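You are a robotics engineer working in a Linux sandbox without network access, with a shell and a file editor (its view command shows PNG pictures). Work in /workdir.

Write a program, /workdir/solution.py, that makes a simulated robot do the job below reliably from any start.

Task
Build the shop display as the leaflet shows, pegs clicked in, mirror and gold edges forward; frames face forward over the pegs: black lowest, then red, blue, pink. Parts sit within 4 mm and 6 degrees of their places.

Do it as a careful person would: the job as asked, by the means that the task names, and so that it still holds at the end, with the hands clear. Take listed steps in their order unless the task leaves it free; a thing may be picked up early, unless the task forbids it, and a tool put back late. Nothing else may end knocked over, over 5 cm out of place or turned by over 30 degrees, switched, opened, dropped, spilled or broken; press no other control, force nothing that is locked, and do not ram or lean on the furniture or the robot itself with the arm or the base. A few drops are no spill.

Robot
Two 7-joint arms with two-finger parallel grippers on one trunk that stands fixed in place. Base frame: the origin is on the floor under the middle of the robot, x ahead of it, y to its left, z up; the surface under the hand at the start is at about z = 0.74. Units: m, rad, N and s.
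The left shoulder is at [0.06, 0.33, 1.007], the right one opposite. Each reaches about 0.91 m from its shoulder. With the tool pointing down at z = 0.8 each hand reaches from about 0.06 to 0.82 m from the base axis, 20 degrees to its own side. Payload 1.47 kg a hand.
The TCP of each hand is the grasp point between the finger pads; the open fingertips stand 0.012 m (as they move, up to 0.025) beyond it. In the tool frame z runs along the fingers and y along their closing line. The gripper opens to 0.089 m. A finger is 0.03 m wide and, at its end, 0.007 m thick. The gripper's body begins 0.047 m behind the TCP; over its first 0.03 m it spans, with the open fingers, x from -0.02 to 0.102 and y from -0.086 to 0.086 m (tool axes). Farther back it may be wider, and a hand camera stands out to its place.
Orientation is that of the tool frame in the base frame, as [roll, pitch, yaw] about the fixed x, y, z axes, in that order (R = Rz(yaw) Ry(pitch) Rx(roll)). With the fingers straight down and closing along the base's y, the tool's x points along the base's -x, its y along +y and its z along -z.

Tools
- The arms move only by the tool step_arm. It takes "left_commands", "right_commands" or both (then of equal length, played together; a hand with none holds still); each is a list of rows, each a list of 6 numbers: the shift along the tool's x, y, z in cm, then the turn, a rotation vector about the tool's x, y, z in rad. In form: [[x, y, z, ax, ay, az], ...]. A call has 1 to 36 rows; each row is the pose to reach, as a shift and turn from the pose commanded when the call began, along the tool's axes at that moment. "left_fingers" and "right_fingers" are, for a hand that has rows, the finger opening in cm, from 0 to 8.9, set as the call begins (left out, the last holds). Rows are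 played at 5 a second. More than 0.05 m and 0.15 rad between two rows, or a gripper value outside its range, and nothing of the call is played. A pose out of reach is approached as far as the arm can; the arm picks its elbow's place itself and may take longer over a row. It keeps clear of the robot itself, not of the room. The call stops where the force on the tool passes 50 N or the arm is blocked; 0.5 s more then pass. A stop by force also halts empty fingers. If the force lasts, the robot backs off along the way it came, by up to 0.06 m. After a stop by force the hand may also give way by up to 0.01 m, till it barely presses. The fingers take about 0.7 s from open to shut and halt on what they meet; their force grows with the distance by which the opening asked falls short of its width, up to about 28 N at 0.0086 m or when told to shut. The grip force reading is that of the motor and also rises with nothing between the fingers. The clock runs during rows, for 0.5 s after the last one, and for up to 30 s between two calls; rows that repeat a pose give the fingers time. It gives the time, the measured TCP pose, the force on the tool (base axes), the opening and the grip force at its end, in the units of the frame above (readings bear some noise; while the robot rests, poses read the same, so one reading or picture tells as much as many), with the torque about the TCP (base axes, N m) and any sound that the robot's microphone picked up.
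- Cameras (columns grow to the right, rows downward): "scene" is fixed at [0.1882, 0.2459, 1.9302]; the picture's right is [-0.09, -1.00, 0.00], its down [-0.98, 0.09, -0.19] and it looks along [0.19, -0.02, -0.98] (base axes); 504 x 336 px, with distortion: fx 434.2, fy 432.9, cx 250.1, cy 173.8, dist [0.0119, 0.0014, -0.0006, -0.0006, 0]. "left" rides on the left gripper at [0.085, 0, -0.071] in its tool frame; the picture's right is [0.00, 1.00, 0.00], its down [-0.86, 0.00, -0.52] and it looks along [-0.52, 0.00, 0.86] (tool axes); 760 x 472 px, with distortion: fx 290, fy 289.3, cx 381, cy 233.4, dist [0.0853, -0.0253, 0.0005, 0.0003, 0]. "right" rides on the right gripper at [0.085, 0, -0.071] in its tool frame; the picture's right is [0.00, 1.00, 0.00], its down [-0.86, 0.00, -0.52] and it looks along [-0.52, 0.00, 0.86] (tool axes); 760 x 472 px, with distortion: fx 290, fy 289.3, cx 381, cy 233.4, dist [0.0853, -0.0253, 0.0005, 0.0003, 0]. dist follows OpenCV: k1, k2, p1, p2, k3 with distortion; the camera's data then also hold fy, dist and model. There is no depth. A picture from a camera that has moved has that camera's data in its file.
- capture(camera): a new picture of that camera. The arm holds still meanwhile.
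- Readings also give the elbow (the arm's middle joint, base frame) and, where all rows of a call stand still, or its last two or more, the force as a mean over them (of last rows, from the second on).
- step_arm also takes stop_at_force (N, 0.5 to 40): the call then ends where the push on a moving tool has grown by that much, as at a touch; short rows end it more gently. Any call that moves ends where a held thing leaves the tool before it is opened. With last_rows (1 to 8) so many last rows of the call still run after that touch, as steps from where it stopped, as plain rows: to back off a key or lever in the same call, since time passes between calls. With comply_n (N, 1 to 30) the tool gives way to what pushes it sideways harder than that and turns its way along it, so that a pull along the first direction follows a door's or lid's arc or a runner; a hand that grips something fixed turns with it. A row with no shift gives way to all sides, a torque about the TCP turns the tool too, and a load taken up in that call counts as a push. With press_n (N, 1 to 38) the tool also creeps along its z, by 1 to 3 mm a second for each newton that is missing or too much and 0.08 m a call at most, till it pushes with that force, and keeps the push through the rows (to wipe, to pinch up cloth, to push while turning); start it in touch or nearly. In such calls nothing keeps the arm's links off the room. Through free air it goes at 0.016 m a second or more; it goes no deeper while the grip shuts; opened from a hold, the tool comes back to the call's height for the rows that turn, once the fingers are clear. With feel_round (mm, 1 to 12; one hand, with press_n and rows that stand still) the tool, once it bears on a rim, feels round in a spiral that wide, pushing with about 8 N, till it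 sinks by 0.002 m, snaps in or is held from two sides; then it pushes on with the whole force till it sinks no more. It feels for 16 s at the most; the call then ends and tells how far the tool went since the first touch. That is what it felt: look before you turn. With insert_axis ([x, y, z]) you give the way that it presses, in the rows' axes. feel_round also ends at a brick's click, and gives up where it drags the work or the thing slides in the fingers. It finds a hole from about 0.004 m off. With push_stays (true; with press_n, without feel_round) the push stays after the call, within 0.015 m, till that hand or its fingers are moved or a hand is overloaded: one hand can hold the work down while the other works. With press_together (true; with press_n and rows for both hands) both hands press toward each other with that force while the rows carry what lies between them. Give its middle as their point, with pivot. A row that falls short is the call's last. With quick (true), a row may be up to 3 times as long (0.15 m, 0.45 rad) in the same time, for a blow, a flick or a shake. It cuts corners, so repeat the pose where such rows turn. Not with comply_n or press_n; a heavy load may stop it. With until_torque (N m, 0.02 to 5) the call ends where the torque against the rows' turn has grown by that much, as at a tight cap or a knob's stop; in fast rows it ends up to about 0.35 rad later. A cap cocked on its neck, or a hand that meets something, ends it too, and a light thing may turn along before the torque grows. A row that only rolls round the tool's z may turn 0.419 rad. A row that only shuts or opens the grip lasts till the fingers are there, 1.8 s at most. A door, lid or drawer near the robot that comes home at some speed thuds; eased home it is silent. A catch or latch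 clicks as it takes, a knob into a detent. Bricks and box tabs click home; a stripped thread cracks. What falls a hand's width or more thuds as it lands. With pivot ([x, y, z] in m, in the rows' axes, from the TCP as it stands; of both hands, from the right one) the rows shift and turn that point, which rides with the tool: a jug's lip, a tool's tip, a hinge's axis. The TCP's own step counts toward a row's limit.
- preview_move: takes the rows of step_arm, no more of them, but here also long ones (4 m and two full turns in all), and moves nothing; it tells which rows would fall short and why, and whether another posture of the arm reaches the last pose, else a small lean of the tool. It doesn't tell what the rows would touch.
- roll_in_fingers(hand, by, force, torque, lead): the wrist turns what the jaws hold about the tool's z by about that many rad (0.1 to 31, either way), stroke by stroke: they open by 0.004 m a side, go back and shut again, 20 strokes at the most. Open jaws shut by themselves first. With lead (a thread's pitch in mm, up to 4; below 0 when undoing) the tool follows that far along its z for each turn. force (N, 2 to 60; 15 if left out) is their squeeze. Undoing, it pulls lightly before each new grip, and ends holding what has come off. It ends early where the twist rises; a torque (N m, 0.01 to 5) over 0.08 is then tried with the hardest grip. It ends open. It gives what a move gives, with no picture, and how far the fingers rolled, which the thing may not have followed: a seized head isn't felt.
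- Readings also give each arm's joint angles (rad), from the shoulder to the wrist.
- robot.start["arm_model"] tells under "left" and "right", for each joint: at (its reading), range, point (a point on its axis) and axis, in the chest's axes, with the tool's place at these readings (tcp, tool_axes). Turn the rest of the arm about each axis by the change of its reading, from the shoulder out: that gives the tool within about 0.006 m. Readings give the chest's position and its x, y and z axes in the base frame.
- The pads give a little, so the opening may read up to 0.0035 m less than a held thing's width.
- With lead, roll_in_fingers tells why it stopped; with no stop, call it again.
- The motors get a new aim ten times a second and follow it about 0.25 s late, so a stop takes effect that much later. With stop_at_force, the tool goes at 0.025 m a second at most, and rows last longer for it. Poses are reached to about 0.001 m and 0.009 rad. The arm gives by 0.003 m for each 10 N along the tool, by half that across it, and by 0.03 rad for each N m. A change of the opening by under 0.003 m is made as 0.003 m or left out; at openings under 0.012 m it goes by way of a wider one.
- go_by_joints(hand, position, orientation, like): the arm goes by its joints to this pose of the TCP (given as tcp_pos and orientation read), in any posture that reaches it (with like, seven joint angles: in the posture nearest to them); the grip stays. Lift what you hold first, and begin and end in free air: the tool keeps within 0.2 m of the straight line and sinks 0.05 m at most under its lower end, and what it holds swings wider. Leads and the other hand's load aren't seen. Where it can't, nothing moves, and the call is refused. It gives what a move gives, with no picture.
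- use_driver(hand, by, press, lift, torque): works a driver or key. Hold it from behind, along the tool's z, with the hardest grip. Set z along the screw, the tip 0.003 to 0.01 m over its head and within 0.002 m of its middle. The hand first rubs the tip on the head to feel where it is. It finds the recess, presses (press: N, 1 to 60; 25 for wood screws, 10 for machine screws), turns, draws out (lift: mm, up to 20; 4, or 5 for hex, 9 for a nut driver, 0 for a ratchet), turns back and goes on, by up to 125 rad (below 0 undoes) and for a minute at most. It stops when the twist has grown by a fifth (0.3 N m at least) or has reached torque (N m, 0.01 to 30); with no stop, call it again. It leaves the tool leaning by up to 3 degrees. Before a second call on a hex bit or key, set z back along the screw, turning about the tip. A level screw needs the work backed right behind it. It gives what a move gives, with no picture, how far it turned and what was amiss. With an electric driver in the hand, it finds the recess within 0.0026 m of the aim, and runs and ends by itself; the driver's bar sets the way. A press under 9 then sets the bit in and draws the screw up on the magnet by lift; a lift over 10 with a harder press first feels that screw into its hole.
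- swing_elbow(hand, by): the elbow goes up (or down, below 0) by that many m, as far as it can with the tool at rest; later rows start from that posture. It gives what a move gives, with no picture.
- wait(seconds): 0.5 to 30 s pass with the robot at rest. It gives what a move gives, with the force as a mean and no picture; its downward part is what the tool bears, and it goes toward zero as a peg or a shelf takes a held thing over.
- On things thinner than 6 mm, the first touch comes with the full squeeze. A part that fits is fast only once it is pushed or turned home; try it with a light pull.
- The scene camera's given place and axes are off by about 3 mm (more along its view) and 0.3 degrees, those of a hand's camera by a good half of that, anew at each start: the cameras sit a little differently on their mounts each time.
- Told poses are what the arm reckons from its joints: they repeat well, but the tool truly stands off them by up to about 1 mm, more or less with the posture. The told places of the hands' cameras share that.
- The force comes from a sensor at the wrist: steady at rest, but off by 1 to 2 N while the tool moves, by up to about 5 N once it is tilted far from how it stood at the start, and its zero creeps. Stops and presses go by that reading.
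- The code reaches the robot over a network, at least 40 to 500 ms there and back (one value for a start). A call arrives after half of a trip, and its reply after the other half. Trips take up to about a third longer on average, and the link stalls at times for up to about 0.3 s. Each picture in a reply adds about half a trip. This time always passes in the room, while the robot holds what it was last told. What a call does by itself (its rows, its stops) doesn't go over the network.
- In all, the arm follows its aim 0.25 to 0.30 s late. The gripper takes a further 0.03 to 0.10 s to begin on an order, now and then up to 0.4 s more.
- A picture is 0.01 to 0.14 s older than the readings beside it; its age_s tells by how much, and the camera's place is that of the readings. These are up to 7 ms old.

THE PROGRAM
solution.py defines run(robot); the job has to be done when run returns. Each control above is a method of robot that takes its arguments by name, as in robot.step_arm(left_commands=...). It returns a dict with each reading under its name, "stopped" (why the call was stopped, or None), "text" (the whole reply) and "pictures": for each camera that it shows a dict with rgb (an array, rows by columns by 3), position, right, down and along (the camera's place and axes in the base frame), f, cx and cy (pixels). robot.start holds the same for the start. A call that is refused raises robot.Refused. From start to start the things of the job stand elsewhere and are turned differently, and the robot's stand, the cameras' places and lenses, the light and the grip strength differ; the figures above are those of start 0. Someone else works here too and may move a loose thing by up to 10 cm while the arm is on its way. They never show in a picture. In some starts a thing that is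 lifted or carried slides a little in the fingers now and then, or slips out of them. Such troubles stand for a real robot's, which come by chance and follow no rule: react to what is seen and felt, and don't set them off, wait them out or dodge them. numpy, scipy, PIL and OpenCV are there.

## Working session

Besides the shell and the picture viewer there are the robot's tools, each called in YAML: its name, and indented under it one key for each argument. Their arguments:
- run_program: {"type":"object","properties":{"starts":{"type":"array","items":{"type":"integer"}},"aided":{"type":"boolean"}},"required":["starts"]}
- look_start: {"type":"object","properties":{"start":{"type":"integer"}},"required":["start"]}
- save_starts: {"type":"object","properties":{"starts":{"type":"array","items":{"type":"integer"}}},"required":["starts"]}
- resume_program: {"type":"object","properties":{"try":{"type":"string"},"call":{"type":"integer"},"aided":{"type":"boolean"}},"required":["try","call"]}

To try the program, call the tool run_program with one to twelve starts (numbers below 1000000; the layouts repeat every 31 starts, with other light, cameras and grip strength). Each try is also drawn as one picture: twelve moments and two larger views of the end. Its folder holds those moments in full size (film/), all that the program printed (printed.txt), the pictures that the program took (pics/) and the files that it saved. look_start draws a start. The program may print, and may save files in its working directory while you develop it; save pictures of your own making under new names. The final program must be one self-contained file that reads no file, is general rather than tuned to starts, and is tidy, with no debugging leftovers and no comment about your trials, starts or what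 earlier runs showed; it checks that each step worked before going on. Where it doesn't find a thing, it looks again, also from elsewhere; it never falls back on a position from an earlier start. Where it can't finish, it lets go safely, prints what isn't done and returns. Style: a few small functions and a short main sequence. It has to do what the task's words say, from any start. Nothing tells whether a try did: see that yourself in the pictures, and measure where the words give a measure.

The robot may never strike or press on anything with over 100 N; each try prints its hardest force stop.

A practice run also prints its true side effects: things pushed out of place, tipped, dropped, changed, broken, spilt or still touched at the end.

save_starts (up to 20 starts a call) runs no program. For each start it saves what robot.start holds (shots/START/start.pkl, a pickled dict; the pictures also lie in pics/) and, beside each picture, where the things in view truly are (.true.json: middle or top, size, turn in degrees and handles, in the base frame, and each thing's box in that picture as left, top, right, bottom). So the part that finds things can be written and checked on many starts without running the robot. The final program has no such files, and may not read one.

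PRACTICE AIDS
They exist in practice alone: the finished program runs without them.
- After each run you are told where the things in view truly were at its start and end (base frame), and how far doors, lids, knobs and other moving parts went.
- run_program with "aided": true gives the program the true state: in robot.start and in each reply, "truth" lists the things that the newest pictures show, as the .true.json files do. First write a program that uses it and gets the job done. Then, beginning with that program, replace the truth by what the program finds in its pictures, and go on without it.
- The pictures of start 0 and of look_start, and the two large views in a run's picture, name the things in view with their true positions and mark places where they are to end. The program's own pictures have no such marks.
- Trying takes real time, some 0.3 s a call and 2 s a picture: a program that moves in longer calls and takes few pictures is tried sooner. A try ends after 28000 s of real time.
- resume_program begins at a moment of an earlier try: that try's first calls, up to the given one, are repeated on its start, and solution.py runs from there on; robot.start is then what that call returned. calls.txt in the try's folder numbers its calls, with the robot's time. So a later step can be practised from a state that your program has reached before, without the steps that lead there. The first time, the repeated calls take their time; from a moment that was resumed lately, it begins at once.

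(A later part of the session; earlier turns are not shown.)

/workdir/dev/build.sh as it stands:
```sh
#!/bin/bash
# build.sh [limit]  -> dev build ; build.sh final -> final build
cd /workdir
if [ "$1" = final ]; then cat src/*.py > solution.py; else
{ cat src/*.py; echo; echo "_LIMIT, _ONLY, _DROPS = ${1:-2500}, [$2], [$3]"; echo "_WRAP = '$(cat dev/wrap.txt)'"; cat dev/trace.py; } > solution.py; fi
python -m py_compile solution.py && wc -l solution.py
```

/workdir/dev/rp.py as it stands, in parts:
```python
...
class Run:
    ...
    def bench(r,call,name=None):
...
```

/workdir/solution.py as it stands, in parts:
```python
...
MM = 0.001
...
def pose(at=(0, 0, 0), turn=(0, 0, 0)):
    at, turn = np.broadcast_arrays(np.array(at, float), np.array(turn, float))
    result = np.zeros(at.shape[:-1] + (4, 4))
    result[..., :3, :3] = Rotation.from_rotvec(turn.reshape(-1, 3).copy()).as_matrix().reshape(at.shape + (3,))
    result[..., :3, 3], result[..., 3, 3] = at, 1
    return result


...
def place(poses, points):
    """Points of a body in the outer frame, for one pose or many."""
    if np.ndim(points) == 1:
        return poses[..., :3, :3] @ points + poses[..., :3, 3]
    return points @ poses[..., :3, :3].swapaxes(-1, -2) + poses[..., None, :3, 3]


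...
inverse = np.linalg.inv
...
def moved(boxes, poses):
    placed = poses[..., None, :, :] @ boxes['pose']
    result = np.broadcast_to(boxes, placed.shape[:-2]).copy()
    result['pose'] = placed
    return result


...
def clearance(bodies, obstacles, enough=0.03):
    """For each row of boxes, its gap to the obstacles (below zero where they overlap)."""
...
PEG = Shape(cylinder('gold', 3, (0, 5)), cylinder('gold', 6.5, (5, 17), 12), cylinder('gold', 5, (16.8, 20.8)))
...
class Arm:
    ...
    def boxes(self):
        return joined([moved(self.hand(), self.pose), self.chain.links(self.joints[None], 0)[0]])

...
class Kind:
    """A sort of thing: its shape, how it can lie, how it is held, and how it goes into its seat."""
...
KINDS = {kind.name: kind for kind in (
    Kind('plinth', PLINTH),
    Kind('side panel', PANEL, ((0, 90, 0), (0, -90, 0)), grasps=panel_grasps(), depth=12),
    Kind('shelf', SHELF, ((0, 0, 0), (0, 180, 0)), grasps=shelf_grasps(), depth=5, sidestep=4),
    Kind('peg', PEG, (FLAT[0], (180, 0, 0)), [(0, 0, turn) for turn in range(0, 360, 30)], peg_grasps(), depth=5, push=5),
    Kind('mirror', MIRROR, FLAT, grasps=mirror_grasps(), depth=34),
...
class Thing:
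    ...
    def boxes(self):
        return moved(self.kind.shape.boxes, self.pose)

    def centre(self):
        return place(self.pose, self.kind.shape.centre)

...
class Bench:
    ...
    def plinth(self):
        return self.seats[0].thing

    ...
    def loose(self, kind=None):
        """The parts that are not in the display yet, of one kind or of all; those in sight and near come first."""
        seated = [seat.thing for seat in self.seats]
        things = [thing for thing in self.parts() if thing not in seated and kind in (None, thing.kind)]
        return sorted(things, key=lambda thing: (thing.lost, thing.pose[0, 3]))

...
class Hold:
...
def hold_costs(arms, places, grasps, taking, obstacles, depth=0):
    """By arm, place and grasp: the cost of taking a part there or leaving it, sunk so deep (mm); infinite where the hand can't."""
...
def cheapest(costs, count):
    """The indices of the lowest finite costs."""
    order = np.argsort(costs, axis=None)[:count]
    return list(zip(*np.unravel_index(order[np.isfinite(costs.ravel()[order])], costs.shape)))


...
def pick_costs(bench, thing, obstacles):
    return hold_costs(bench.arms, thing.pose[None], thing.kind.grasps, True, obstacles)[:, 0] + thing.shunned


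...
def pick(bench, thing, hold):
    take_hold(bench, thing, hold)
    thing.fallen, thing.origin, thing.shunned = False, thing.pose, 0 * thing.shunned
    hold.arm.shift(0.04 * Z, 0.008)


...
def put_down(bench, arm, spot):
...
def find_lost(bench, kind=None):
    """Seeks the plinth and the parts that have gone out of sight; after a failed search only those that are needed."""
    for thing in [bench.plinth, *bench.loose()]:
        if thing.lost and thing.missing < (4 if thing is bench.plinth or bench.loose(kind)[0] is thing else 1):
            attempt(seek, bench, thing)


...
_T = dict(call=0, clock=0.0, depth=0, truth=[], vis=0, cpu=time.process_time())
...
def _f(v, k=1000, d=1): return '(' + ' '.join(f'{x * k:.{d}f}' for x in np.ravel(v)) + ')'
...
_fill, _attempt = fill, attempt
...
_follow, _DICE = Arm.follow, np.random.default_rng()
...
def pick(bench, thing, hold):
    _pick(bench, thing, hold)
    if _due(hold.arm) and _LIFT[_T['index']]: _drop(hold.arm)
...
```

run_program:
  starts: [326,357,388,419,309,340,312,321,315,319,323,331]
  aided: true

```text
start 326: the program ran to its end; ended at 283 s after 89 calls; force stops 0; side effects: none; picture: runs/042_start326/film.png
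truly, at the start (base frame, m): display plinth middle [0.724, 0.166, 0.75], turned -92.0 degrees; stepped side panel middle [0.664, 0.353, 0.819], turned -1.0 degrees; stepped side panel middle [0.664, 0.305, 0.819], turned -1.0 degrees; display shelf middle [0.603, 0.489, 0.754], turned -64.0 degrees; display frame middle [0.63, -0.118, 0.763], turned 0.0 degrees; display shelf middle [0.673, 0.524, 0.754], turned -64.0 degrees; display frame middle [0.518, -0.18, 0.763], turned -97.0 degrees; display shelf middle [0.743, 0.558, 0.754], turned -64.0 degrees; display frame middle [0.816, -0.203, 0.763], turned -62.0 degrees; display shelf middle [0.813, 0.593, 0.754], turned -64.0 degrees; display frame middle [0.674, -0.217, 0.763], turned -91.0 degrees; mirror panel middle [0.699, 0.013, 0.8], turned 0.0 degrees; header sign middle [0.699, -0.023, 0.766], turned 0.0 degrees; name plate middle [0.699, -0.059, 0.763], turned 0.0 degrees; nose peg middle [0.56, -0.211, 0.746], turned 1.0 degrees; nose peg middle [0.451, -0.164, 0.746], turned -37.0 degrees
truly, at the end (base frame, m): display plinth middle [0.66, 0.162, 0.75], turned -101.0 degrees; stepped side panel middle [0.685, 0.237, 0.823], turned -11.0 degrees; stepped side panel middle [0.653, 0.084, 0.823], turned -11.0 degrees; display shelf middle [0.603, 0.489, 0.754], turned -64.0 degrees; display frame middle [0.63, -0.118, 0.763], turned 0.0 degrees; display shelf middle [0.673, 0.524, 0.754], turned -64.0 degrees; display frame middle [0.518, -0.18, 0.763], turned -97.0 degrees; display shelf middle [0.743, 0.558, 0.754], turned -64.0 degrees; display frame middle [0.816, -0.203, 0.763], turned -62.0 degrees; display shelf middle [0.813, 0.593, 0.754], turned -64.0 degrees; display frame middle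 [0.674, -0.217, 0.763], turned -91.0 degrees; mirror panel middle [0.699, 0.013, 0.8], turned 0.0 degrees; header sign middle [0.699, -0.023, 0.766], turned 0.0 degrees; name plate middle [0.699, -0.059, 0.763], turned 0.0 degrees; nose peg middle [0.56, -0.211, 0.746], turned 1.0 degrees; nose peg middle [0.451, -0.164, 0.746], turned -37.0 degrees
DISH TEST
not done: shelf, shelf, shelf, shelf, peg, peg, peg, peg, mirror, header, name plate, black frame, red frame, blue frame, pink frame
clock 282 calls 89 cpu 76

start 357: the program ran to its end; ended at 267 s after 89 calls; force stops 0; side effects: none; picture: runs/042_start357/film.png
truly, at the start (base frame, m): display plinth middle [0.724, 0.166, 0.75], turned -92.0 degrees; stepped side panel middle [0.664, 0.353, 0.819], turned -1.0 degrees; stepped side panel middle [0.664, 0.305, 0.819], turned -1.0 degrees; display shelf middle [0.603, 0.489, 0.754], turned -64.0 degrees; display frame middle [0.63, -0.118, 0.763], turned 0.0 degrees; display shelf middle [0.673, 0.524, 0.754], turned -64.0 degrees; display frame middle [0.518, -0.18, 0.763], turned -97.0 degrees; display shelf middle [0.743, 0.558, 0.754], turned -64.0 degrees; display frame middle [0.816, -0.203, 0.763], turned -62.0 degrees; display shelf middle [0.813, 0.593, 0.754], turned -64.0 degrees; display frame middle [0.674, -0.217, 0.763], turned -91.0 degrees; mirror panel middle [0.699, 0.013, 0.8], turned 0.0 degrees; header sign middle [0.699, -0.023, 0.766], turned 0.0 degrees; name plate middle [0.699, -0.059, 0.763], turned 0.0 degrees; nose peg middle [0.56, -0.211, 0.746], turned 1.0 degrees; nose peg middle [0.451, -0.164, 0.746], turned -37.0 degrees
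truly, at the end (base frame, m): display plinth middle [0.662, 0.163, 0.75], turned -101.0 degrees; stepped side panel middle [0.686, 0.238, 0.823], turned -11.0 degrees; stepped side panel middle [0.656, 0.085, 0.823], turned -11.0 degrees; display shelf middle [0.603, 0.489, 0.754], turned -64.0 degrees; display frame middle [0.63, -0.118, 0.763], turned 0.0 degrees; display shelf middle [0.673, 0.524, 0.754], turned -64.0 degrees; display frame middle [0.518, -0.18, 0.763], turned -97.0 degrees; display shelf middle [0.743, 0.558, 0.754], turned -64.0 degrees; display frame middle [0.816, -0.203, 0.763], turned -62.0 degrees; display shelf middle [0.813, 0.593, 0.754], turned -64.0 degrees; display frame middle [0.674, -0.217, 0.763], turned -91.0 degrees; mirror panel middle [0.699, 0.013, 0.8], turned 0.0 degrees; header sign middle [0.699, -0.023, 0.766], turned 0.0 degrees; name plate middle [0.699, -0.059, 0.763], turned 0.0 degrees; nose peg middle [0.56, -0.211, 0.746], turned 1.0 degrees; nose peg middle [0.451, -0.164, 0.746], turned -37.0 degrees
DISH TEST
not done: shelf, shelf, shelf, shelf, peg, peg, peg, peg, mirror, header, name plate, black frame, red frame, blue frame, pink frame
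clock 267 calls 89 cpu 79

start 388: the program ran to its end; ended at 218 s after 79 calls; force stops 0; side effects: none; picture: runs/042_start388/film.png
truly, at the start (base frame, m): display plinth middle [0.724, 0.166, 0.75], turned -92.0 degrees; stepped side panel middle [0.664, 0.353, 0.819], turned -1.0 degrees; stepped side panel middle [0.664, 0.305, 0.819], turned -1.0 degrees; display shelf middle [0.603, 0.489, 0.754], turned -64.0 degrees; display frame middle [0.63, -0.118, 0.763], turned 0.0 degrees; display shelf middle [0.673, 0.524, 0.754], turned -64.0 degrees; display frame middle [0.518, -0.18, 0.763], turned -97.0 degrees; display shelf middle [0.743, 0.558, 0.754], turned -64.0 degrees; display frame middle [0.816, -0.203, 0.763], turned -62.0 degrees; display shelf middle [0.813, 0.593, 0.754], turned -64.0 degrees; display frame middle [0.674, -0.217, 0.763], turned -91.0 degrees; mirror panel middle [0.699, 0.013, 0.8], turned 0.0 degrees; header sign middle [0.699, -0.023, 0.766], turned 0.0 degrees; name plate middle [0.699, -0.059, 0.763], turned 0.0 degrees; nose peg middle [0.56, -0.211, 0.746], turned 1.0 degrees; nose peg middle [0.451, -0.164, 0.746], turned -37.0 degrees
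truly, at the end (base frame, m): display plinth middle [0.669, 0.158, 0.75], turned -102.0 degrees; stepped side panel middle [0.695, 0.232, 0.823], turned -12.0 degrees; stepped side panel middle [0.66, 0.08, 0.823], turned -12.0 degrees; display shelf middle [0.603, 0.489, 0.754], turned -64.0 degrees; display frame middle [0.63, -0.118, 0.763], turned 0.0 degrees; display shelf middle [0.673, 0.524, 0.754], turned -64.0 degrees; display frame middle [0.518, -0.18, 0.763], turned -97.0 degrees; display shelf middle [0.743, 0.558, 0.754], turned -64.0 degrees; display frame middle [0.816, -0.203, 0.763], turned -62.0 degrees; display shelf middle [0.813, 0.593, 0.754], turned -64.0 degrees; display frame middle [0.674, -0.217, 0.763], turned -91.0 degrees; mirror panel middle [0.699, 0.013, 0.8], turned 0.0 degrees; header sign middle [0.699, -0.023, 0.766], turned 0.0 degrees; name plate middle [0.699, -0.059, 0.763], turned 0.0 degrees; nose peg middle [0.56, -0.211, 0.746], turned 1.0 degrees; nose peg middle [0.451, -0.164, 0.746], turned -37.0 degrees
DISH TEST
not done: shelf, shelf, shelf, shelf, peg, peg, peg, peg, mirror, header, name plate, black frame, red frame, blue frame, pink frame
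clock 218 calls 79 cpu 60

start 419: the program ran to its end; ended at 268 s after 91 calls; force stops 0; side effects: none; picture: runs/042_start419/film.png
truly, at the start (base frame, m): display plinth middle [0.724, 0.166, 0.75], turned -92.0 degrees; stepped side panel middle [0.664, 0.353, 0.819], turned -1.0 degrees; stepped side panel middle [0.664, 0.305, 0.819], turned -1.0 degrees; display shelf middle [0.603, 0.489, 0.754], turned -64.0 degrees; display frame middle [0.63, -0.118, 0.763], turned 0.0 degrees; display shelf middle [0.673, 0.524, 0.754], turned -64.0 degrees; display frame middle [0.518, -0.179, 0.763], turned -97.0 degrees; display shelf middle [0.743, 0.559, 0.754], turned -64.0 degrees; display frame middle [0.816, -0.203, 0.763], turned -62.0 degrees; display shelf middle [0.813, 0.593, 0.754], turned -64.0 degrees; display frame middle [0.674, -0.217, 0.763], turned -91.0 degrees; mirror panel middle [0.699, 0.013, 0.8], turned 0.0 degrees; header sign middle [0.699, -0.023, 0.766], turned 0.0 degrees; name plate middle [0.699, -0.059, 0.763], turned 0.0 degrees; nose peg middle [0.56, -0.21, 0.746], turned 1.0 degrees; nose peg middle [0.451, -0.164, 0.746], turned -37.0 degrees
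truly, at the end (base frame, m): display plinth middle [0.658, 0.162, 0.75], turned -102.0 degrees; stepped side panel middle [0.683, 0.236, 0.823], turned -12.0 degrees; stepped side panel middle [0.65, 0.084, 0.823], turned -12.0 degrees; display shelf middle [0.603, 0.489, 0.754], turned -64.0 degrees; display frame middle [0.63, -0.118, 0.763], turned 0.0 degrees; display shelf middle [0.673, 0.524, 0.754], turned -64.0 degrees; display frame middle [0.518, -0.179, 0.763], turned -97.0 degrees; display shelf middle [0.743, 0.559, 0.754], turned -64.0 degrees; display frame middle [0.816, -0.203, 0.763], turned -62.0 degrees; display shelf middle [0.813, 0.593, 0.754], turned -64.0 degrees; display frame middle [0.674, -0.217, 0.763], turned -91.0 degrees; mirror panel middle [0.699, 0.013, 0.8], turned 0.0 degrees; header sign middle [0.699, -0.023, 0.766], turned 0.0 degrees; name plate middle [0.699, -0.059, 0.763], turned 0.0 degrees; nose peg middle [0.56, -0.21, 0.746], turned 1.0 degrees; nose peg middle [0.451, -0.164, 0.746], turned -37.0 degrees
DISH TEST
not done: shelf, shelf, shelf, shelf, peg, peg, peg, peg, mirror, header, name plate, black frame, red frame, blue frame, pink frame
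clock 268 calls 91 cpu 73

start 309: the program ran to its end; ended at 281 s after 149 calls; force stops 0; side effects: none; picture: runs/042_start309/film.png
truly, at the start (base frame, m): display plinth middle [0.5, 0.253, 0.75], turned -92.0 degrees; stepped side panel middle [0.509, 0.457, 0.819], turned -3.0 degrees; stepped side panel middle [0.506, 0.41, 0.819], turned -3.0 degrees; display shelf middle [0.349, 0.652, 0.754], turned -99.0 degrees; display frame middle [0.547, -0.077, 0.763], turned 93.0 degrees; display shelf middle [0.426, 0.64, 0.754], turned -99.0 degrees; display frame middle [0.381, -0.162, 0.763], turned -99.0 degrees; display shelf middle [0.504, 0.628, 0.754], turned -99.0 degrees; display frame middle [0.614, -0.146, 0.763], turned -103.0 degrees; display shelf middle [0.581, 0.616, 0.754], turned -99.0 degrees; display frame middle [0.464, -0.082, 0.763], turned -120.0 degrees; mirror panel middle [0.545, 0.096, 0.8], turned 0.0 degrees; header sign middle [0.325, 0.156, 0.76], turned -82.0 degrees; name plate middle [0.545, 0.024, 0.763], turned 0.0 degrees; nose peg middle [0.38, -0.032, 0.746], turned -161.0 degrees; nose peg middle [0.416, 0.123, 0.746], turned -115.0 degrees
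truly, at the end (base frame, m): display plinth middle [0.497, 0.254, 0.75], turned -91.0 degrees; stepped side panel middle [0.507, 0.332, 0.823], turned -1.0 degrees; stepped side panel middle [0.505, 0.176, 0.823], turned -1.0 degrees; display shelf middle [0.42, 0.255, 0.784], turned -91.0 degrees; display frame middle [0.547, -0.077, 0.763], turned 93.0 degrees; display shelf middle [0.47, 0.255, 0.812], turned -91.0 degrees; display frame middle [0.381, -0.162, 0.763], turned -99.0 degrees; display shelf middle [0.52, 0.253, 0.84], turned -91.0 degrees; display frame middle [0.614, -0.146, 0.763], turned -103.0 degrees; display shelf middle [0.57, 0.253, 0.868], turned -91.0 degrees; display frame middle [0.464, -0.082, 0.763], turned -120.0 degrees; mirror panel middle [0.545, 0.096, 0.8], turned 0.0 degrees; header sign middle [0.325, 0.156, 0.76], turned -82.0 degrees; nose peg middle [0.38, -0.032, 0.746], turned -161.0 degrees; nose peg middle [0.416, 0.123, 0.746], turned -115.0 degrees; nose peg middle [0.592, -0.026, 0.746], turned 10.0 degrees
the peg is not where it was
GAP PEG (-20 -166 6) gap 42
peg from 280
FAILED no peg could be put in its place
time limit
clock 281 calls 149 cpu 28

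start 340: the program ran to its end; ended at 301 s after 161 calls; force stops 0; side effects: none; picture: runs/042_start340/film.png
truly, at the start (base frame, m): display plinth middle [0.5, 0.253, 0.75], turned -92.0 degrees; stepped side panel middle [0.509, 0.457, 0.819], turned -3.0 degrees; stepped side panel middle [0.506, 0.409, 0.819], turned -3.0 degrees; display shelf middle [0.35, 0.652, 0.754], turned -99.0 degrees; display frame middle [0.547, -0.077, 0.763], turned 93.0 degrees; display shelf middle [0.427, 0.64, 0.754], turned -99.0 degrees; display frame middle [0.381, -0.162, 0.763], turned -99.0 degrees; display shelf middle [0.504, 0.628, 0.754], turned -99.0 degrees; display frame middle [0.614, -0.147, 0.763], turned -103.0 degrees; display shelf middle [0.581, 0.616, 0.754], turned -99.0 degrees; display frame middle [0.464, -0.082, 0.763], turned -120.0 degrees; mirror panel middle [0.545, 0.096, 0.8], turned 0.0 degrees; header sign middle [0.325, 0.156, 0.76], turned -82.0 degrees; name plate middle [0.545, 0.024, 0.763], turned 0.0 degrees; nose peg middle [0.38, -0.032, 0.746], turned -161.0 degrees; nose peg middle [0.416, 0.123, 0.746], turned -115.0 degrees
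truly, at the end (base frame, m): display plinth middle [0.5, 0.253, 0.75], turned -92.0 degrees; stepped side panel middle [0.512, 0.331, 0.823], turned -2.0 degrees; stepped side panel middle [0.507, 0.175, 0.823], turned -2.0 degrees; display shelf middle [0.423, 0.256, 0.785], turned -92.0 degrees; display frame middle [0.547, -0.077, 0.763], turned 93.0 degrees; display shelf middle [0.473, 0.254, 0.812], turned -92.0 degrees; display frame middle [0.381, -0.162, 0.763], turned -99.0 degrees; display shelf middle [0.522, 0.253, 0.84], turned -92.0 degrees; display frame middle [0.614, -0.147, 0.763], turned -103.0 degrees; display shelf middle [0.573, 0.251, 0.868], turned -92.0 degrees; display frame middle [0.464, -0.082, 0.763], turned -120.0 degrees; mirror panel middle [0.545, 0.096, 0.8], turned 0.0 degrees; header sign middle [0.325, 0.156, 0.76], turned -82.0 degrees; name plate middle [0.545, 0.024, 0.763], turned 0.0 degrees; nose peg middle [0.38, -0.032, 0.746], turned -161.0 degrees; nose peg middle [0.592, -0.026, 0.746], turned 10.0 degrees
GAP PEG (114 47 6) gap 42
peg from 301
FAILED no peg could be put in its place
time limit
clock 301 calls 161 cpu 29

start 312: the program ran to its end; ended at 322 s after 158 calls; force stops 0; side effects: none; picture: runs/042_start312/film.png
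truly, at the start (base frame, m): display plinth middle [0.463, 0.25, 0.75], turned -90.0 degrees; stepped side panel middle [0.448, 0.437, 0.819], turned 2.0 degrees; stepped side panel middle [0.449, 0.389, 0.819], turned 2.0 degrees; display shelf middle [0.406, 0.585, 0.754], turned -96.0 degrees; display frame middle [0.477, -0.208, 0.763], turned -108.0 degrees; display shelf middle [0.483, 0.577, 0.754], turned -96.0 degrees; display frame middle [0.3, -0.118, 0.763], turned -85.0 degrees; display shelf middle [0.561, 0.569, 0.754], turned -96.0 degrees; display frame middle [0.596, -0.13, 0.763], turned -66.0 degrees; display shelf middle [0.638, 0.561, 0.754], turned -96.0 degrees; display frame middle [0.379, -0.148, 0.763], turned -114.0 degrees; mirror panel middle [0.495, 0.096, 0.8], turned 0.0 degrees; header sign middle [0.739, 0.13, 0.76], turned 71.0 degrees; name plate middle [0.495, 0.024, 0.763], turned 0.0 degrees; nose peg middle [0.246, 0.258, 0.746], turned -136.0 degrees; nose peg middle [0.509, -0.017, 0.746], turned 66.0 degrees
truly, at the end (base frame, m): display plinth middle [0.463, 0.25, 0.75], turned -90.0 degrees; stepped side panel middle [0.472, 0.172, 0.823], turned 0.0 degrees; stepped side panel middle [0.472, 0.328, 0.823], turned 0.0 degrees; display shelf middle [0.385, 0.25, 0.784], turned -90.0 degrees; display frame middle [0.477, -0.208, 0.763], turned -108.0 degrees; display shelf middle [0.435, 0.25, 0.812], turned -90.0 degrees; display frame middle [0.3, -0.118, 0.763], turned -85.0 degrees; display shelf middle [0.486, 0.25, 0.84], turned -90.0 degrees; display frame middle [0.596, -0.13, 0.763], turned -66.0 degrees; display shelf middle [0.535, 0.25, 0.868], turned -90.0 degrees; display frame middle [0.379,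 -0.148, 0.763], turned -114.0 degrees; mirror panel middle [0.495, 0.096, 0.8], turned 0.0 degrees; header sign middle [0.739, 0.13, 0.76], turned 71.0 degrees; name plate middle [0.495, 0.024, 0.763], turned 0.0 degrees; nose peg middle [0.442, 0.142, 0.747], turned 93.0 degrees; nose peg middle [0.509, -0.017, 0.746], turned 66.0 degrees
GAP PEG (108 -23 6) gap 42
peg from 321
FAILED no peg could be put in its place
time limit
clock 322 calls 158 cpu 26

start 321: the program ran to its end; ended at 317 s after 173 calls; force stops 0; side effects: none; picture: runs/042_start321/film.png
truly, at the start (base frame, m): display plinth middle [0.563, 0.15, 0.75], turned -90.0 degrees; stepped side panel middle [0.577, 0.334, 0.819], turned -5.0 degrees; stepped side panel middle [0.573, 0.286, 0.819], turned -5.0 degrees; display shelf middle [0.39, 0.518, 0.754], turned -99.0 degrees; display frame middle [0.619, -0.313, 0.763], turned 91.0 degrees; display shelf middle [0.467, 0.506, 0.754], turned -99.0 degrees; display frame middle [0.42, -0.192, 0.763], turned -94.0 degrees; display shelf middle [0.544, 0.494, 0.754], turned -99.0 degrees; display frame middle [0.761, -0.111, 0.763], turned -93.0 degrees; display shelf middle [0.621, 0.482, 0.754], turned -99.0 degrees; display frame middle [0.535, -0.258, 0.763], turned -117.0 degrees; mirror panel middle [0.595, -0.004, 0.8], turned 0.0 degrees; header sign middle [0.795, 0.153, 0.76], turned -115.0 degrees; name plate middle [0.595, -0.076, 0.763], turned 0.0 degrees; nose peg middle [0.485, -0.126, 0.746], turned 82.0 degrees; nose peg middle [0.602, -0.174, 0.746], turned 35.0 degrees
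truly, at the end (base frame, m): display plinth middle [0.563, 0.15, 0.75], turned -90.0 degrees; stepped side panel middle [0.572, 0.228, 0.823], turned 0.0 degrees; stepped side panel middle [0.572, 0.072, 0.823], turned 0.0 degrees; display shelf middle [0.486, 0.15, 0.784], turned -90.0 degrees; display frame middle [0.619, -0.313, 0.763], turned 91.0 degrees; display shelf middle [0.536, 0.15, 0.812], turned -90.0 degrees; display frame middle [0.42, -0.192, 0.763], turned -94.0 degrees; display shelf middle [0.586, 0.15, 0.84], turned -90.0 degrees; display frame middle [0.761, -0.111, 0.763], turned -93.0 degrees; display shelf middle [0.636, 0.15, 0.868], turned -90.0 degrees; display frame middle [0.535, -0.258, 0.763], turned -117.0 degrees; mirror panel middle [0.595, -0.004, 0.8], turned 0.0 degrees; header sign middle [0.795, 0.153, 0.76], turned -115.0 degrees; name plate middle [0.595, -0.076, 0.763], turned 0.0 degrees; nose peg middle [0.602, -0.174, 0.746], turned 35.0 degrees; nose peg middle [0.655, -0.135, 0.746], turned -128.0 degrees
GAP PEG (118 -61 6) gap 42
peg from 317
FAILED no peg could be put in its place
time limit
clock 317 calls 172 cpu 28

start 315: the program ran to its end; ended at 362 s after 153 calls; force stops 0; side effects: none; picture: runs/042_start315/film.png
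truly, at the start (base frame, m): display plinth middle [0.582, 0.201, 0.75], turned -90.0 degrees; stepped side panel middle [0.584, 0.386, 0.819], turned 3.0 degrees; stepped side panel middle [0.587, 0.338, 0.819], turned 3.0 degrees; display shelf middle [0.511, 0.616, 0.754], turned -105.0 degrees; display frame middle [0.548, -0.174, 0.763], turned 82.0 degrees; display shelf middle [0.586, 0.595, 0.754], turned -105.0 degrees; display frame middle [0.376, -0.157, 0.763], turned -107.0 degrees; display shelf middle [0.661, 0.574, 0.754], turned -105.0 degrees; display frame middle [0.68, -0.189, 0.763], turned -108.0 degrees; display shelf middle [0.736, 0.554, 0.754], turned -105.0 degrees; display frame middle [0.506, -0.152, 0.763], turned -93.0 degrees; mirror panel middle [0.579, 0.023, 0.8], turned -1.0 degrees; header sign middle [0.744, 0.006, 0.76], turned -103.0 degrees; name plate middle [0.578, -0.049, 0.763], turned -1.0 degrees; nose peg middle [0.616, -0.092, 0.746], turned -155.0 degrees; nose peg middle [0.683, 0.066, 0.746], turned 80.0 degrees
truly, at the end (base frame, m): display plinth middle [0.582, 0.201, 0.75], turned -90.0 degrees; stepped side panel middle [0.591, 0.123, 0.823], turned 0.0 degrees; stepped side panel middle [0.591, 0.279, 0.823], turned 0.0 degrees; display shelf middle [0.505, 0.201, 0.785], turned -90.0 degrees; display frame middle [0.548, -0.174, 0.763], turned 82.0 degrees; display shelf middle [0.555, 0.201, 0.813], turned -90.0 degrees; display frame middle [0.376, -0.157, 0.763], turned -107.0 degrees; display shelf middle [0.605, 0.201, 0.841], turned -90.0 degrees; display frame middle [0.68, -0.189, 0.763], turned -108.0 degrees; display shelf middle [0.655, 0.201, 0.869], turned -90.0 degrees; display frame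 middle [0.506, -0.152, 0.763], turned -93.0 degrees; mirror panel middle [0.579, 0.023, 0.8], turned -1.0 degrees; header sign middle [0.744, 0.006, 0.76], turned -103.0 degrees; name plate middle [0.578, -0.049, 0.763], turned -1.0 degrees; nose peg middle [0.36, 0.125, 0.747], turned 175.0 degrees; side panel holder middle [0.586, 0.362, 0.749], turned -87.0 degrees
the peg is not where it was
GAP PEG (-0 -182 6) gap 64
peg from 361
FAILED no peg could be put in its place
time limit
clock 361 calls 153 cpu 27

start 319: the program ran to its end; ended at 454 s after 240 calls; force stops 0; side effects: none; picture: runs/042_start319/film.png
truly, at the start (base frame, m): display plinth middle [0.502, 0.213, 0.75], turned -90.0 degrees; stepped side panel middle [0.587, 0.424, 0.819], turned 0.0 degrees; stepped side panel middle [0.587, 0.376, 0.819], turned 0.0 degrees; display shelf middle [0.366, 0.57, 0.754], turned -85.0 degrees; display frame middle [0.54, -0.188, 0.763], turned -73.0 degrees; display shelf middle [0.444, 0.577, 0.754], turned -85.0 degrees; display frame middle [0.362, -0.163, 0.763], turned -126.0 degrees; display shelf middle [0.522, 0.583, 0.754], turned -85.0 degrees; display frame middle [0.65, -0.191, 0.763], turned -117.0 degrees; display shelf middle [0.599, 0.59, 0.754], turned -85.0 degrees; display frame middle [0.438, -0.17, 0.763], turned -85.0 degrees; mirror panel middle [0.527, 0.036, 0.8], turned -2.0 degrees; header sign middle [0.75, -0.084, 0.76], turned 55.0 degrees; name plate middle [0.524, -0.036, 0.763], turned -2.0 degrees; nose peg middle [0.308, 0.095, 0.746], turned -95.0 degrees; nose peg middle [0.338, 0.15, 0.746], turned -23.0 degrees
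truly, at the end (base frame, m): display plinth middle [0.502, 0.213, 0.75], turned -90.0 degrees; stepped side panel middle [0.511, 0.135, 0.823], turned 0.0 degrees; stepped side panel middle [0.51, 0.291, 0.823], turned 0.0 degrees; display shelf middle [0.424, 0.213, 0.784], turned -90.0 degrees; display frame middle [0.54, -0.188, 0.763], turned -73.0 degrees; display shelf middle [0.474, 0.212, 0.812], turned -90.0 degrees; display frame middle [0.362, -0.163, 0.763], turned -126.0 degrees; display shelf middle [0.524, 0.213, 0.84], turned -90.0 degrees; display frame middle [0.65, -0.191, 0.763], turned -117.0 degrees; display shelf middle [0.574, 0.213, 0.868], turned -90.0 degrees; display frame middle [0.438, -0.17, 0.763], turned -85.0 degrees; mirror panel middle [0.527, 0.036, 0.8], turned -2.0 degrees; header sign middle [0.75, -0.084, 0.76], turned 55.0 degrees; name plate middle [0.524, -0.036, 0.763], turned -2.0 degrees; nose peg middle [0.484, 0.094, 0.746], turned 19.0 degrees; nose peg middle [0.338, 0.15, 0.746], turned -23.0 degrees
GAP PEG (121 -17 6) gap 60
the shelf slipped out of the fingers
peg from 454
FAILED no peg could be put in its place
time limit
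clock 454 calls 240 cpu 36

start 323: the program ran to its end; ended at 344 s after 166 calls; force stops 0; side effects: none; picture: runs/042_start323/film.png
truly, at the start (base frame, m): display plinth middle [0.662, 0.134, 0.75], turned -89.0 degrees; stepped side panel middle [0.57, 0.355, 0.819], turned -7.0 degrees; stepped side panel middle [0.564, 0.307, 0.819], turned -7.0 degrees; display shelf middle [0.41, 0.558, 0.754], turned -99.0 degrees; display frame middle [0.58, -0.252, 0.763], turned -98.0 degrees; display shelf middle [0.487, 0.545, 0.754], turned -99.0 degrees; display frame middle [0.435, -0.232, 0.763], turned -80.0 degrees; display shelf middle [0.564, 0.533, 0.754], turned -99.0 degrees; display frame middle [0.662, -0.197, 0.763], turned -79.0 degrees; display shelf middle [0.641, 0.521, 0.754], turned -99.0 degrees; display frame middle [0.513, -0.248, 0.763], turned -93.0 degrees; mirror panel middle [0.564, -0.003, 0.8], turned 0.0 degrees; header sign middle [0.564, -0.039, 0.766], turned 0.0 degrees; name plate middle [0.564, -0.075, 0.763], turned 0.0 degrees; nose peg middle [0.692, -0.083, 0.746], turned -76.0 degrees; nose peg middle [0.597, -0.153, 0.746], turned 145.0 degrees
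truly, at the end (base frame, m): display plinth middle [0.662, 0.134, 0.75], turned -89.0 degrees; stepped side panel middle [0.67, 0.213, 0.823], turned 1.0 degrees; stepped side panel middle [0.672, 0.057, 0.823], turned 1.0 degrees; display shelf middle [0.584, 0.133, 0.784], turned -89.0 degrees; display frame middle [0.58, -0.252, 0.763], turned -98.0 degrees; display shelf middle [0.635, 0.134, 0.812], turned -89.0 degrees; display frame middle [0.435, -0.232, 0.763], turned -80.0 degrees; display shelf middle [0.685, 0.135, 0.84], turned -89.0 degrees; display frame middle [0.662, -0.197, 0.763], turned -79.0 degrees; display shelf middle [0.735, 0.135, 0.868], turned -89.0 degrees; display frame middle [0.513, -0.248, 0.763], turned -93.0 degrees; mirror panel middle [0.564, -0.003, 0.8], turned 0.0 degrees; header sign middle [0.564, -0.039, 0.766], turned 0.0 degrees; name plate middle [0.564, -0.075, 0.763], turned 0.0 degrees; nose peg middle [0.692, -0.083, 0.746], turned -76.0 degrees; nose peg middle [0.597, -0.153, 0.746], turned 145.0 degrees
GAP PEG (114 25 6) gap 24
peg from 343
FAILED no peg could be put in its place
time limit
clock 344 calls 166 cpu 27

start 331: the program ran to its end; ended at 44 s after 18 calls; force stops 0; side effects: none; picture: runs/042_start331/film.png
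truly, at the start (base frame, m): display plinth middle [0.463, 0.15, 0.75], turned -90.0 degrees; stepped side panel middle [0.494, 0.338, 0.819], turned -4.0 degrees; stepped side panel middle [0.49, 0.29, 0.819], turned -4.0 degrees; display shelf middle [0.384, 0.47, 0.754], turned -74.0 degrees; display frame middle [0.5, -0.197, 0.763], turned -98.0 degrees; display shelf middle [0.459, 0.491, 0.754], turned -74.0 degrees; display frame middle [0.343, -0.239, 0.763], turned -86.0 degrees; display shelf middle [0.534, 0.513, 0.754], turned -74.0 degrees; display frame middle [0.687, -0.168, 0.763], turned -84.0 degrees; display shelf middle [0.609, 0.534, 0.754], turned -74.0 degrees; display frame middle [0.392, -0.195, 0.763], turned -99.0 degrees; mirror panel middle [0.532, 0.003, 0.8], turned -2.0 degrees; header sign middle [0.531, -0.033, 0.766], turned -2.0 degrees; name plate middle [0.53, -0.069, 0.763], turned -2.0 degrees; nose peg middle [0.64, 0.189, 0.746], turned -109.0 degrees; nose peg middle [0.296, -0.147, 0.746], turned -39.0 degrees
truly, at the end (base frame, m): display plinth middle [0.463, 0.15, 0.75], turned -90.0 degrees; stepped side panel middle [0.494, 0.338, 0.819], turned -4.0 degrees; stepped side panel middle [0.49, 0.29, 0.819], turned -4.0 degrees; display shelf middle [0.384, 0.47, 0.754], turned -74.0 degrees; display frame middle [0.5, -0.197, 0.763], turned -98.0 degrees; display shelf middle [0.459, 0.491, 0.754], turned -74.0 degrees; display frame middle [0.343, -0.239, 0.763], turned -86.0 degrees; display shelf middle [0.534, 0.513, 0.754], turned -74.0 degrees; display frame middle [0.687, -0.168, 0.763], turned -84.0 degrees; display shelf middle [0.609, 0.534, 0.754], turned -74.0 degrees; display frame middle [0.392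, -0.195, 0.763], turned -99.0 degrees; mirror panel middle [0.532, 0.003, 0.8], turned -2.0 degrees; header sign middle [0.531, -0.033, 0.766], turned -2.0 degrees; name plate middle [0.53, -0.069, 0.763], turned -2.0 degrees; nose peg middle [0.64, 0.189, 0.746], turned -109.0 degrees; nose peg middle [0.296, -0.147, 0.746], turned -39.0 degrees
NO GAP
time limit
clock 43 calls 18 cpu 11
```

```bash
cd /workdir; tail -8 runs/042_start340/log.txt | cut -c1-200; grep -n "_fill\b" solution.py; grep -n "put_down" -A3 runs/042_start340/log.txt | head; cat runs/042_start340/calls.txt | tail -3 | cut -c1-150
```

```text
   301 #161 bring seat peg (0 -88 42)
   301 #161 bring seat peg (0 -88 42)
   301 #161 bring seat peg (0 -88 42)
   301 #161 bring seat peg (0 -88 42)
   301 #161 bring seat peg (0 -88 42)
   301 #161 bring seat peg (0 -88 42)
   301 #161 bring seat peg (0 -88 42)
   301 #161 bring seat peg (0 -88 42)
2397:_fill, _attempt = fill, attempt
2411:        try: _fill(bench, seat)
2497:        try: _fill(bench, seat); print('PEG IN')
227:    62 #25  put_down left (537 126 746) yaw 174.9 tilt 90.0
228-    62 #25   park right
229-    62 #25   move left (538 138 804) yaw 84.9 tilt 155.0
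230-    65 #26    step l n=13  -> (538.3 138.6 804.2) F(0.1 0.2 0.2) w12.8  q(0.63 0.41 -0.41 2.08 0.86 0.81 1.09)
159 299.4 s step_arm
160 301.1 s step_arm
161 301.3 s capture
```

```bash
cd /workdir && cat > dev/gapsim.txt <<'E'

_fill1 = fill
def prepare(bench):
    rack = next(t for t in bench.things if t.kind.name == 'mirror rack'); side = np.sign(place(inverse(bench.plinth.pose), rack.centre())[0]); n = 150
    for peg in bench.loose(KINDS['peg']) * 2:
        if 'peg' in _T: return
        find_lost(bench)
        picks = pick_costs(bench, peg, bench.boxes(peg)); firsts = np.unique([g for row in picks for g, in cheapest(row, 8)])
        if not len(firsts) or abs(peg.pose[2, 2]) > 0.5: continue
        at = place(bench.plinth.pose, _DICE.uniform((0.107, -0.05, 0), (0.120, 0.05, 0), (n, 3)) * (side, 1, 1)) * (1, 1, 0); rest = peg.kind.resting[0]
        spots = pose(at, np.outer(_DICE.uniform(0, 6.28, n), Z)) @ pose(-place(rest, PEG.centre) * (1, 1, 0)) @ rest
        costs = hold_costs(bench.arms, spots, peg.kind.grasps[firsts], False, bench.boxes(peg)) + picks[:, None, firsts]
        costs[:, clearance(moved(PEG.boxes, spots), bench.boxes(peg)) < 1.5 * MM] = math.inf
        for hand, spot, g in cheapest(costs + 8 * _DICE.random((1, n, 1)), 1):
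            def put(bench):
                pick(bench, peg, Hold(bench.arms[hand], peg.kind.grasps[firsts[g]])); put_down(bench, bench.arms[hand], spots[spot])
                peg.lost, peg.missing, _T['peg'] = True, 1, peg
                print('GAP PEG', _f(place(inverse(bench.plinth.pose), peg.centre()), d=0), 'gap %.0f' % (1000 * clearance(bench.plinth.boxes()[None], rack.boxes(), 0.2)[0]))
            attempt(put, bench)
    if 'peg' not in _T: print('NO GAP'); raise _Enough
def fill(bench, seat):
    if seat is bench.seats[7]:
        peg = _T['peg']; peg.lost, peg.missing, peg.fallen = False, 0, True
        [setattr(t, 'kind', Kind('other', PEG)) for t in bench.loose(peg.kind) if t is not peg]; print('peg from', int(_T['clock']))
        try: _fill(bench, seat); print('PEG IN')
        except Trouble as e: print('FAILED', e)
        print([r.__name__ for r in peg.remedies][:1] and len(peg.remedies))
        raise _Enough
    _fill1(bench, seat)
def attempt(step, bench, *a): _attempt(step, bench, *a)
E
dev/build.sh 720 1,2,3,4,5,6,7; cat dev/gapsim.txt >> solution.py; python -m py_compile solution.py
```

```text
2469 solution.py
```

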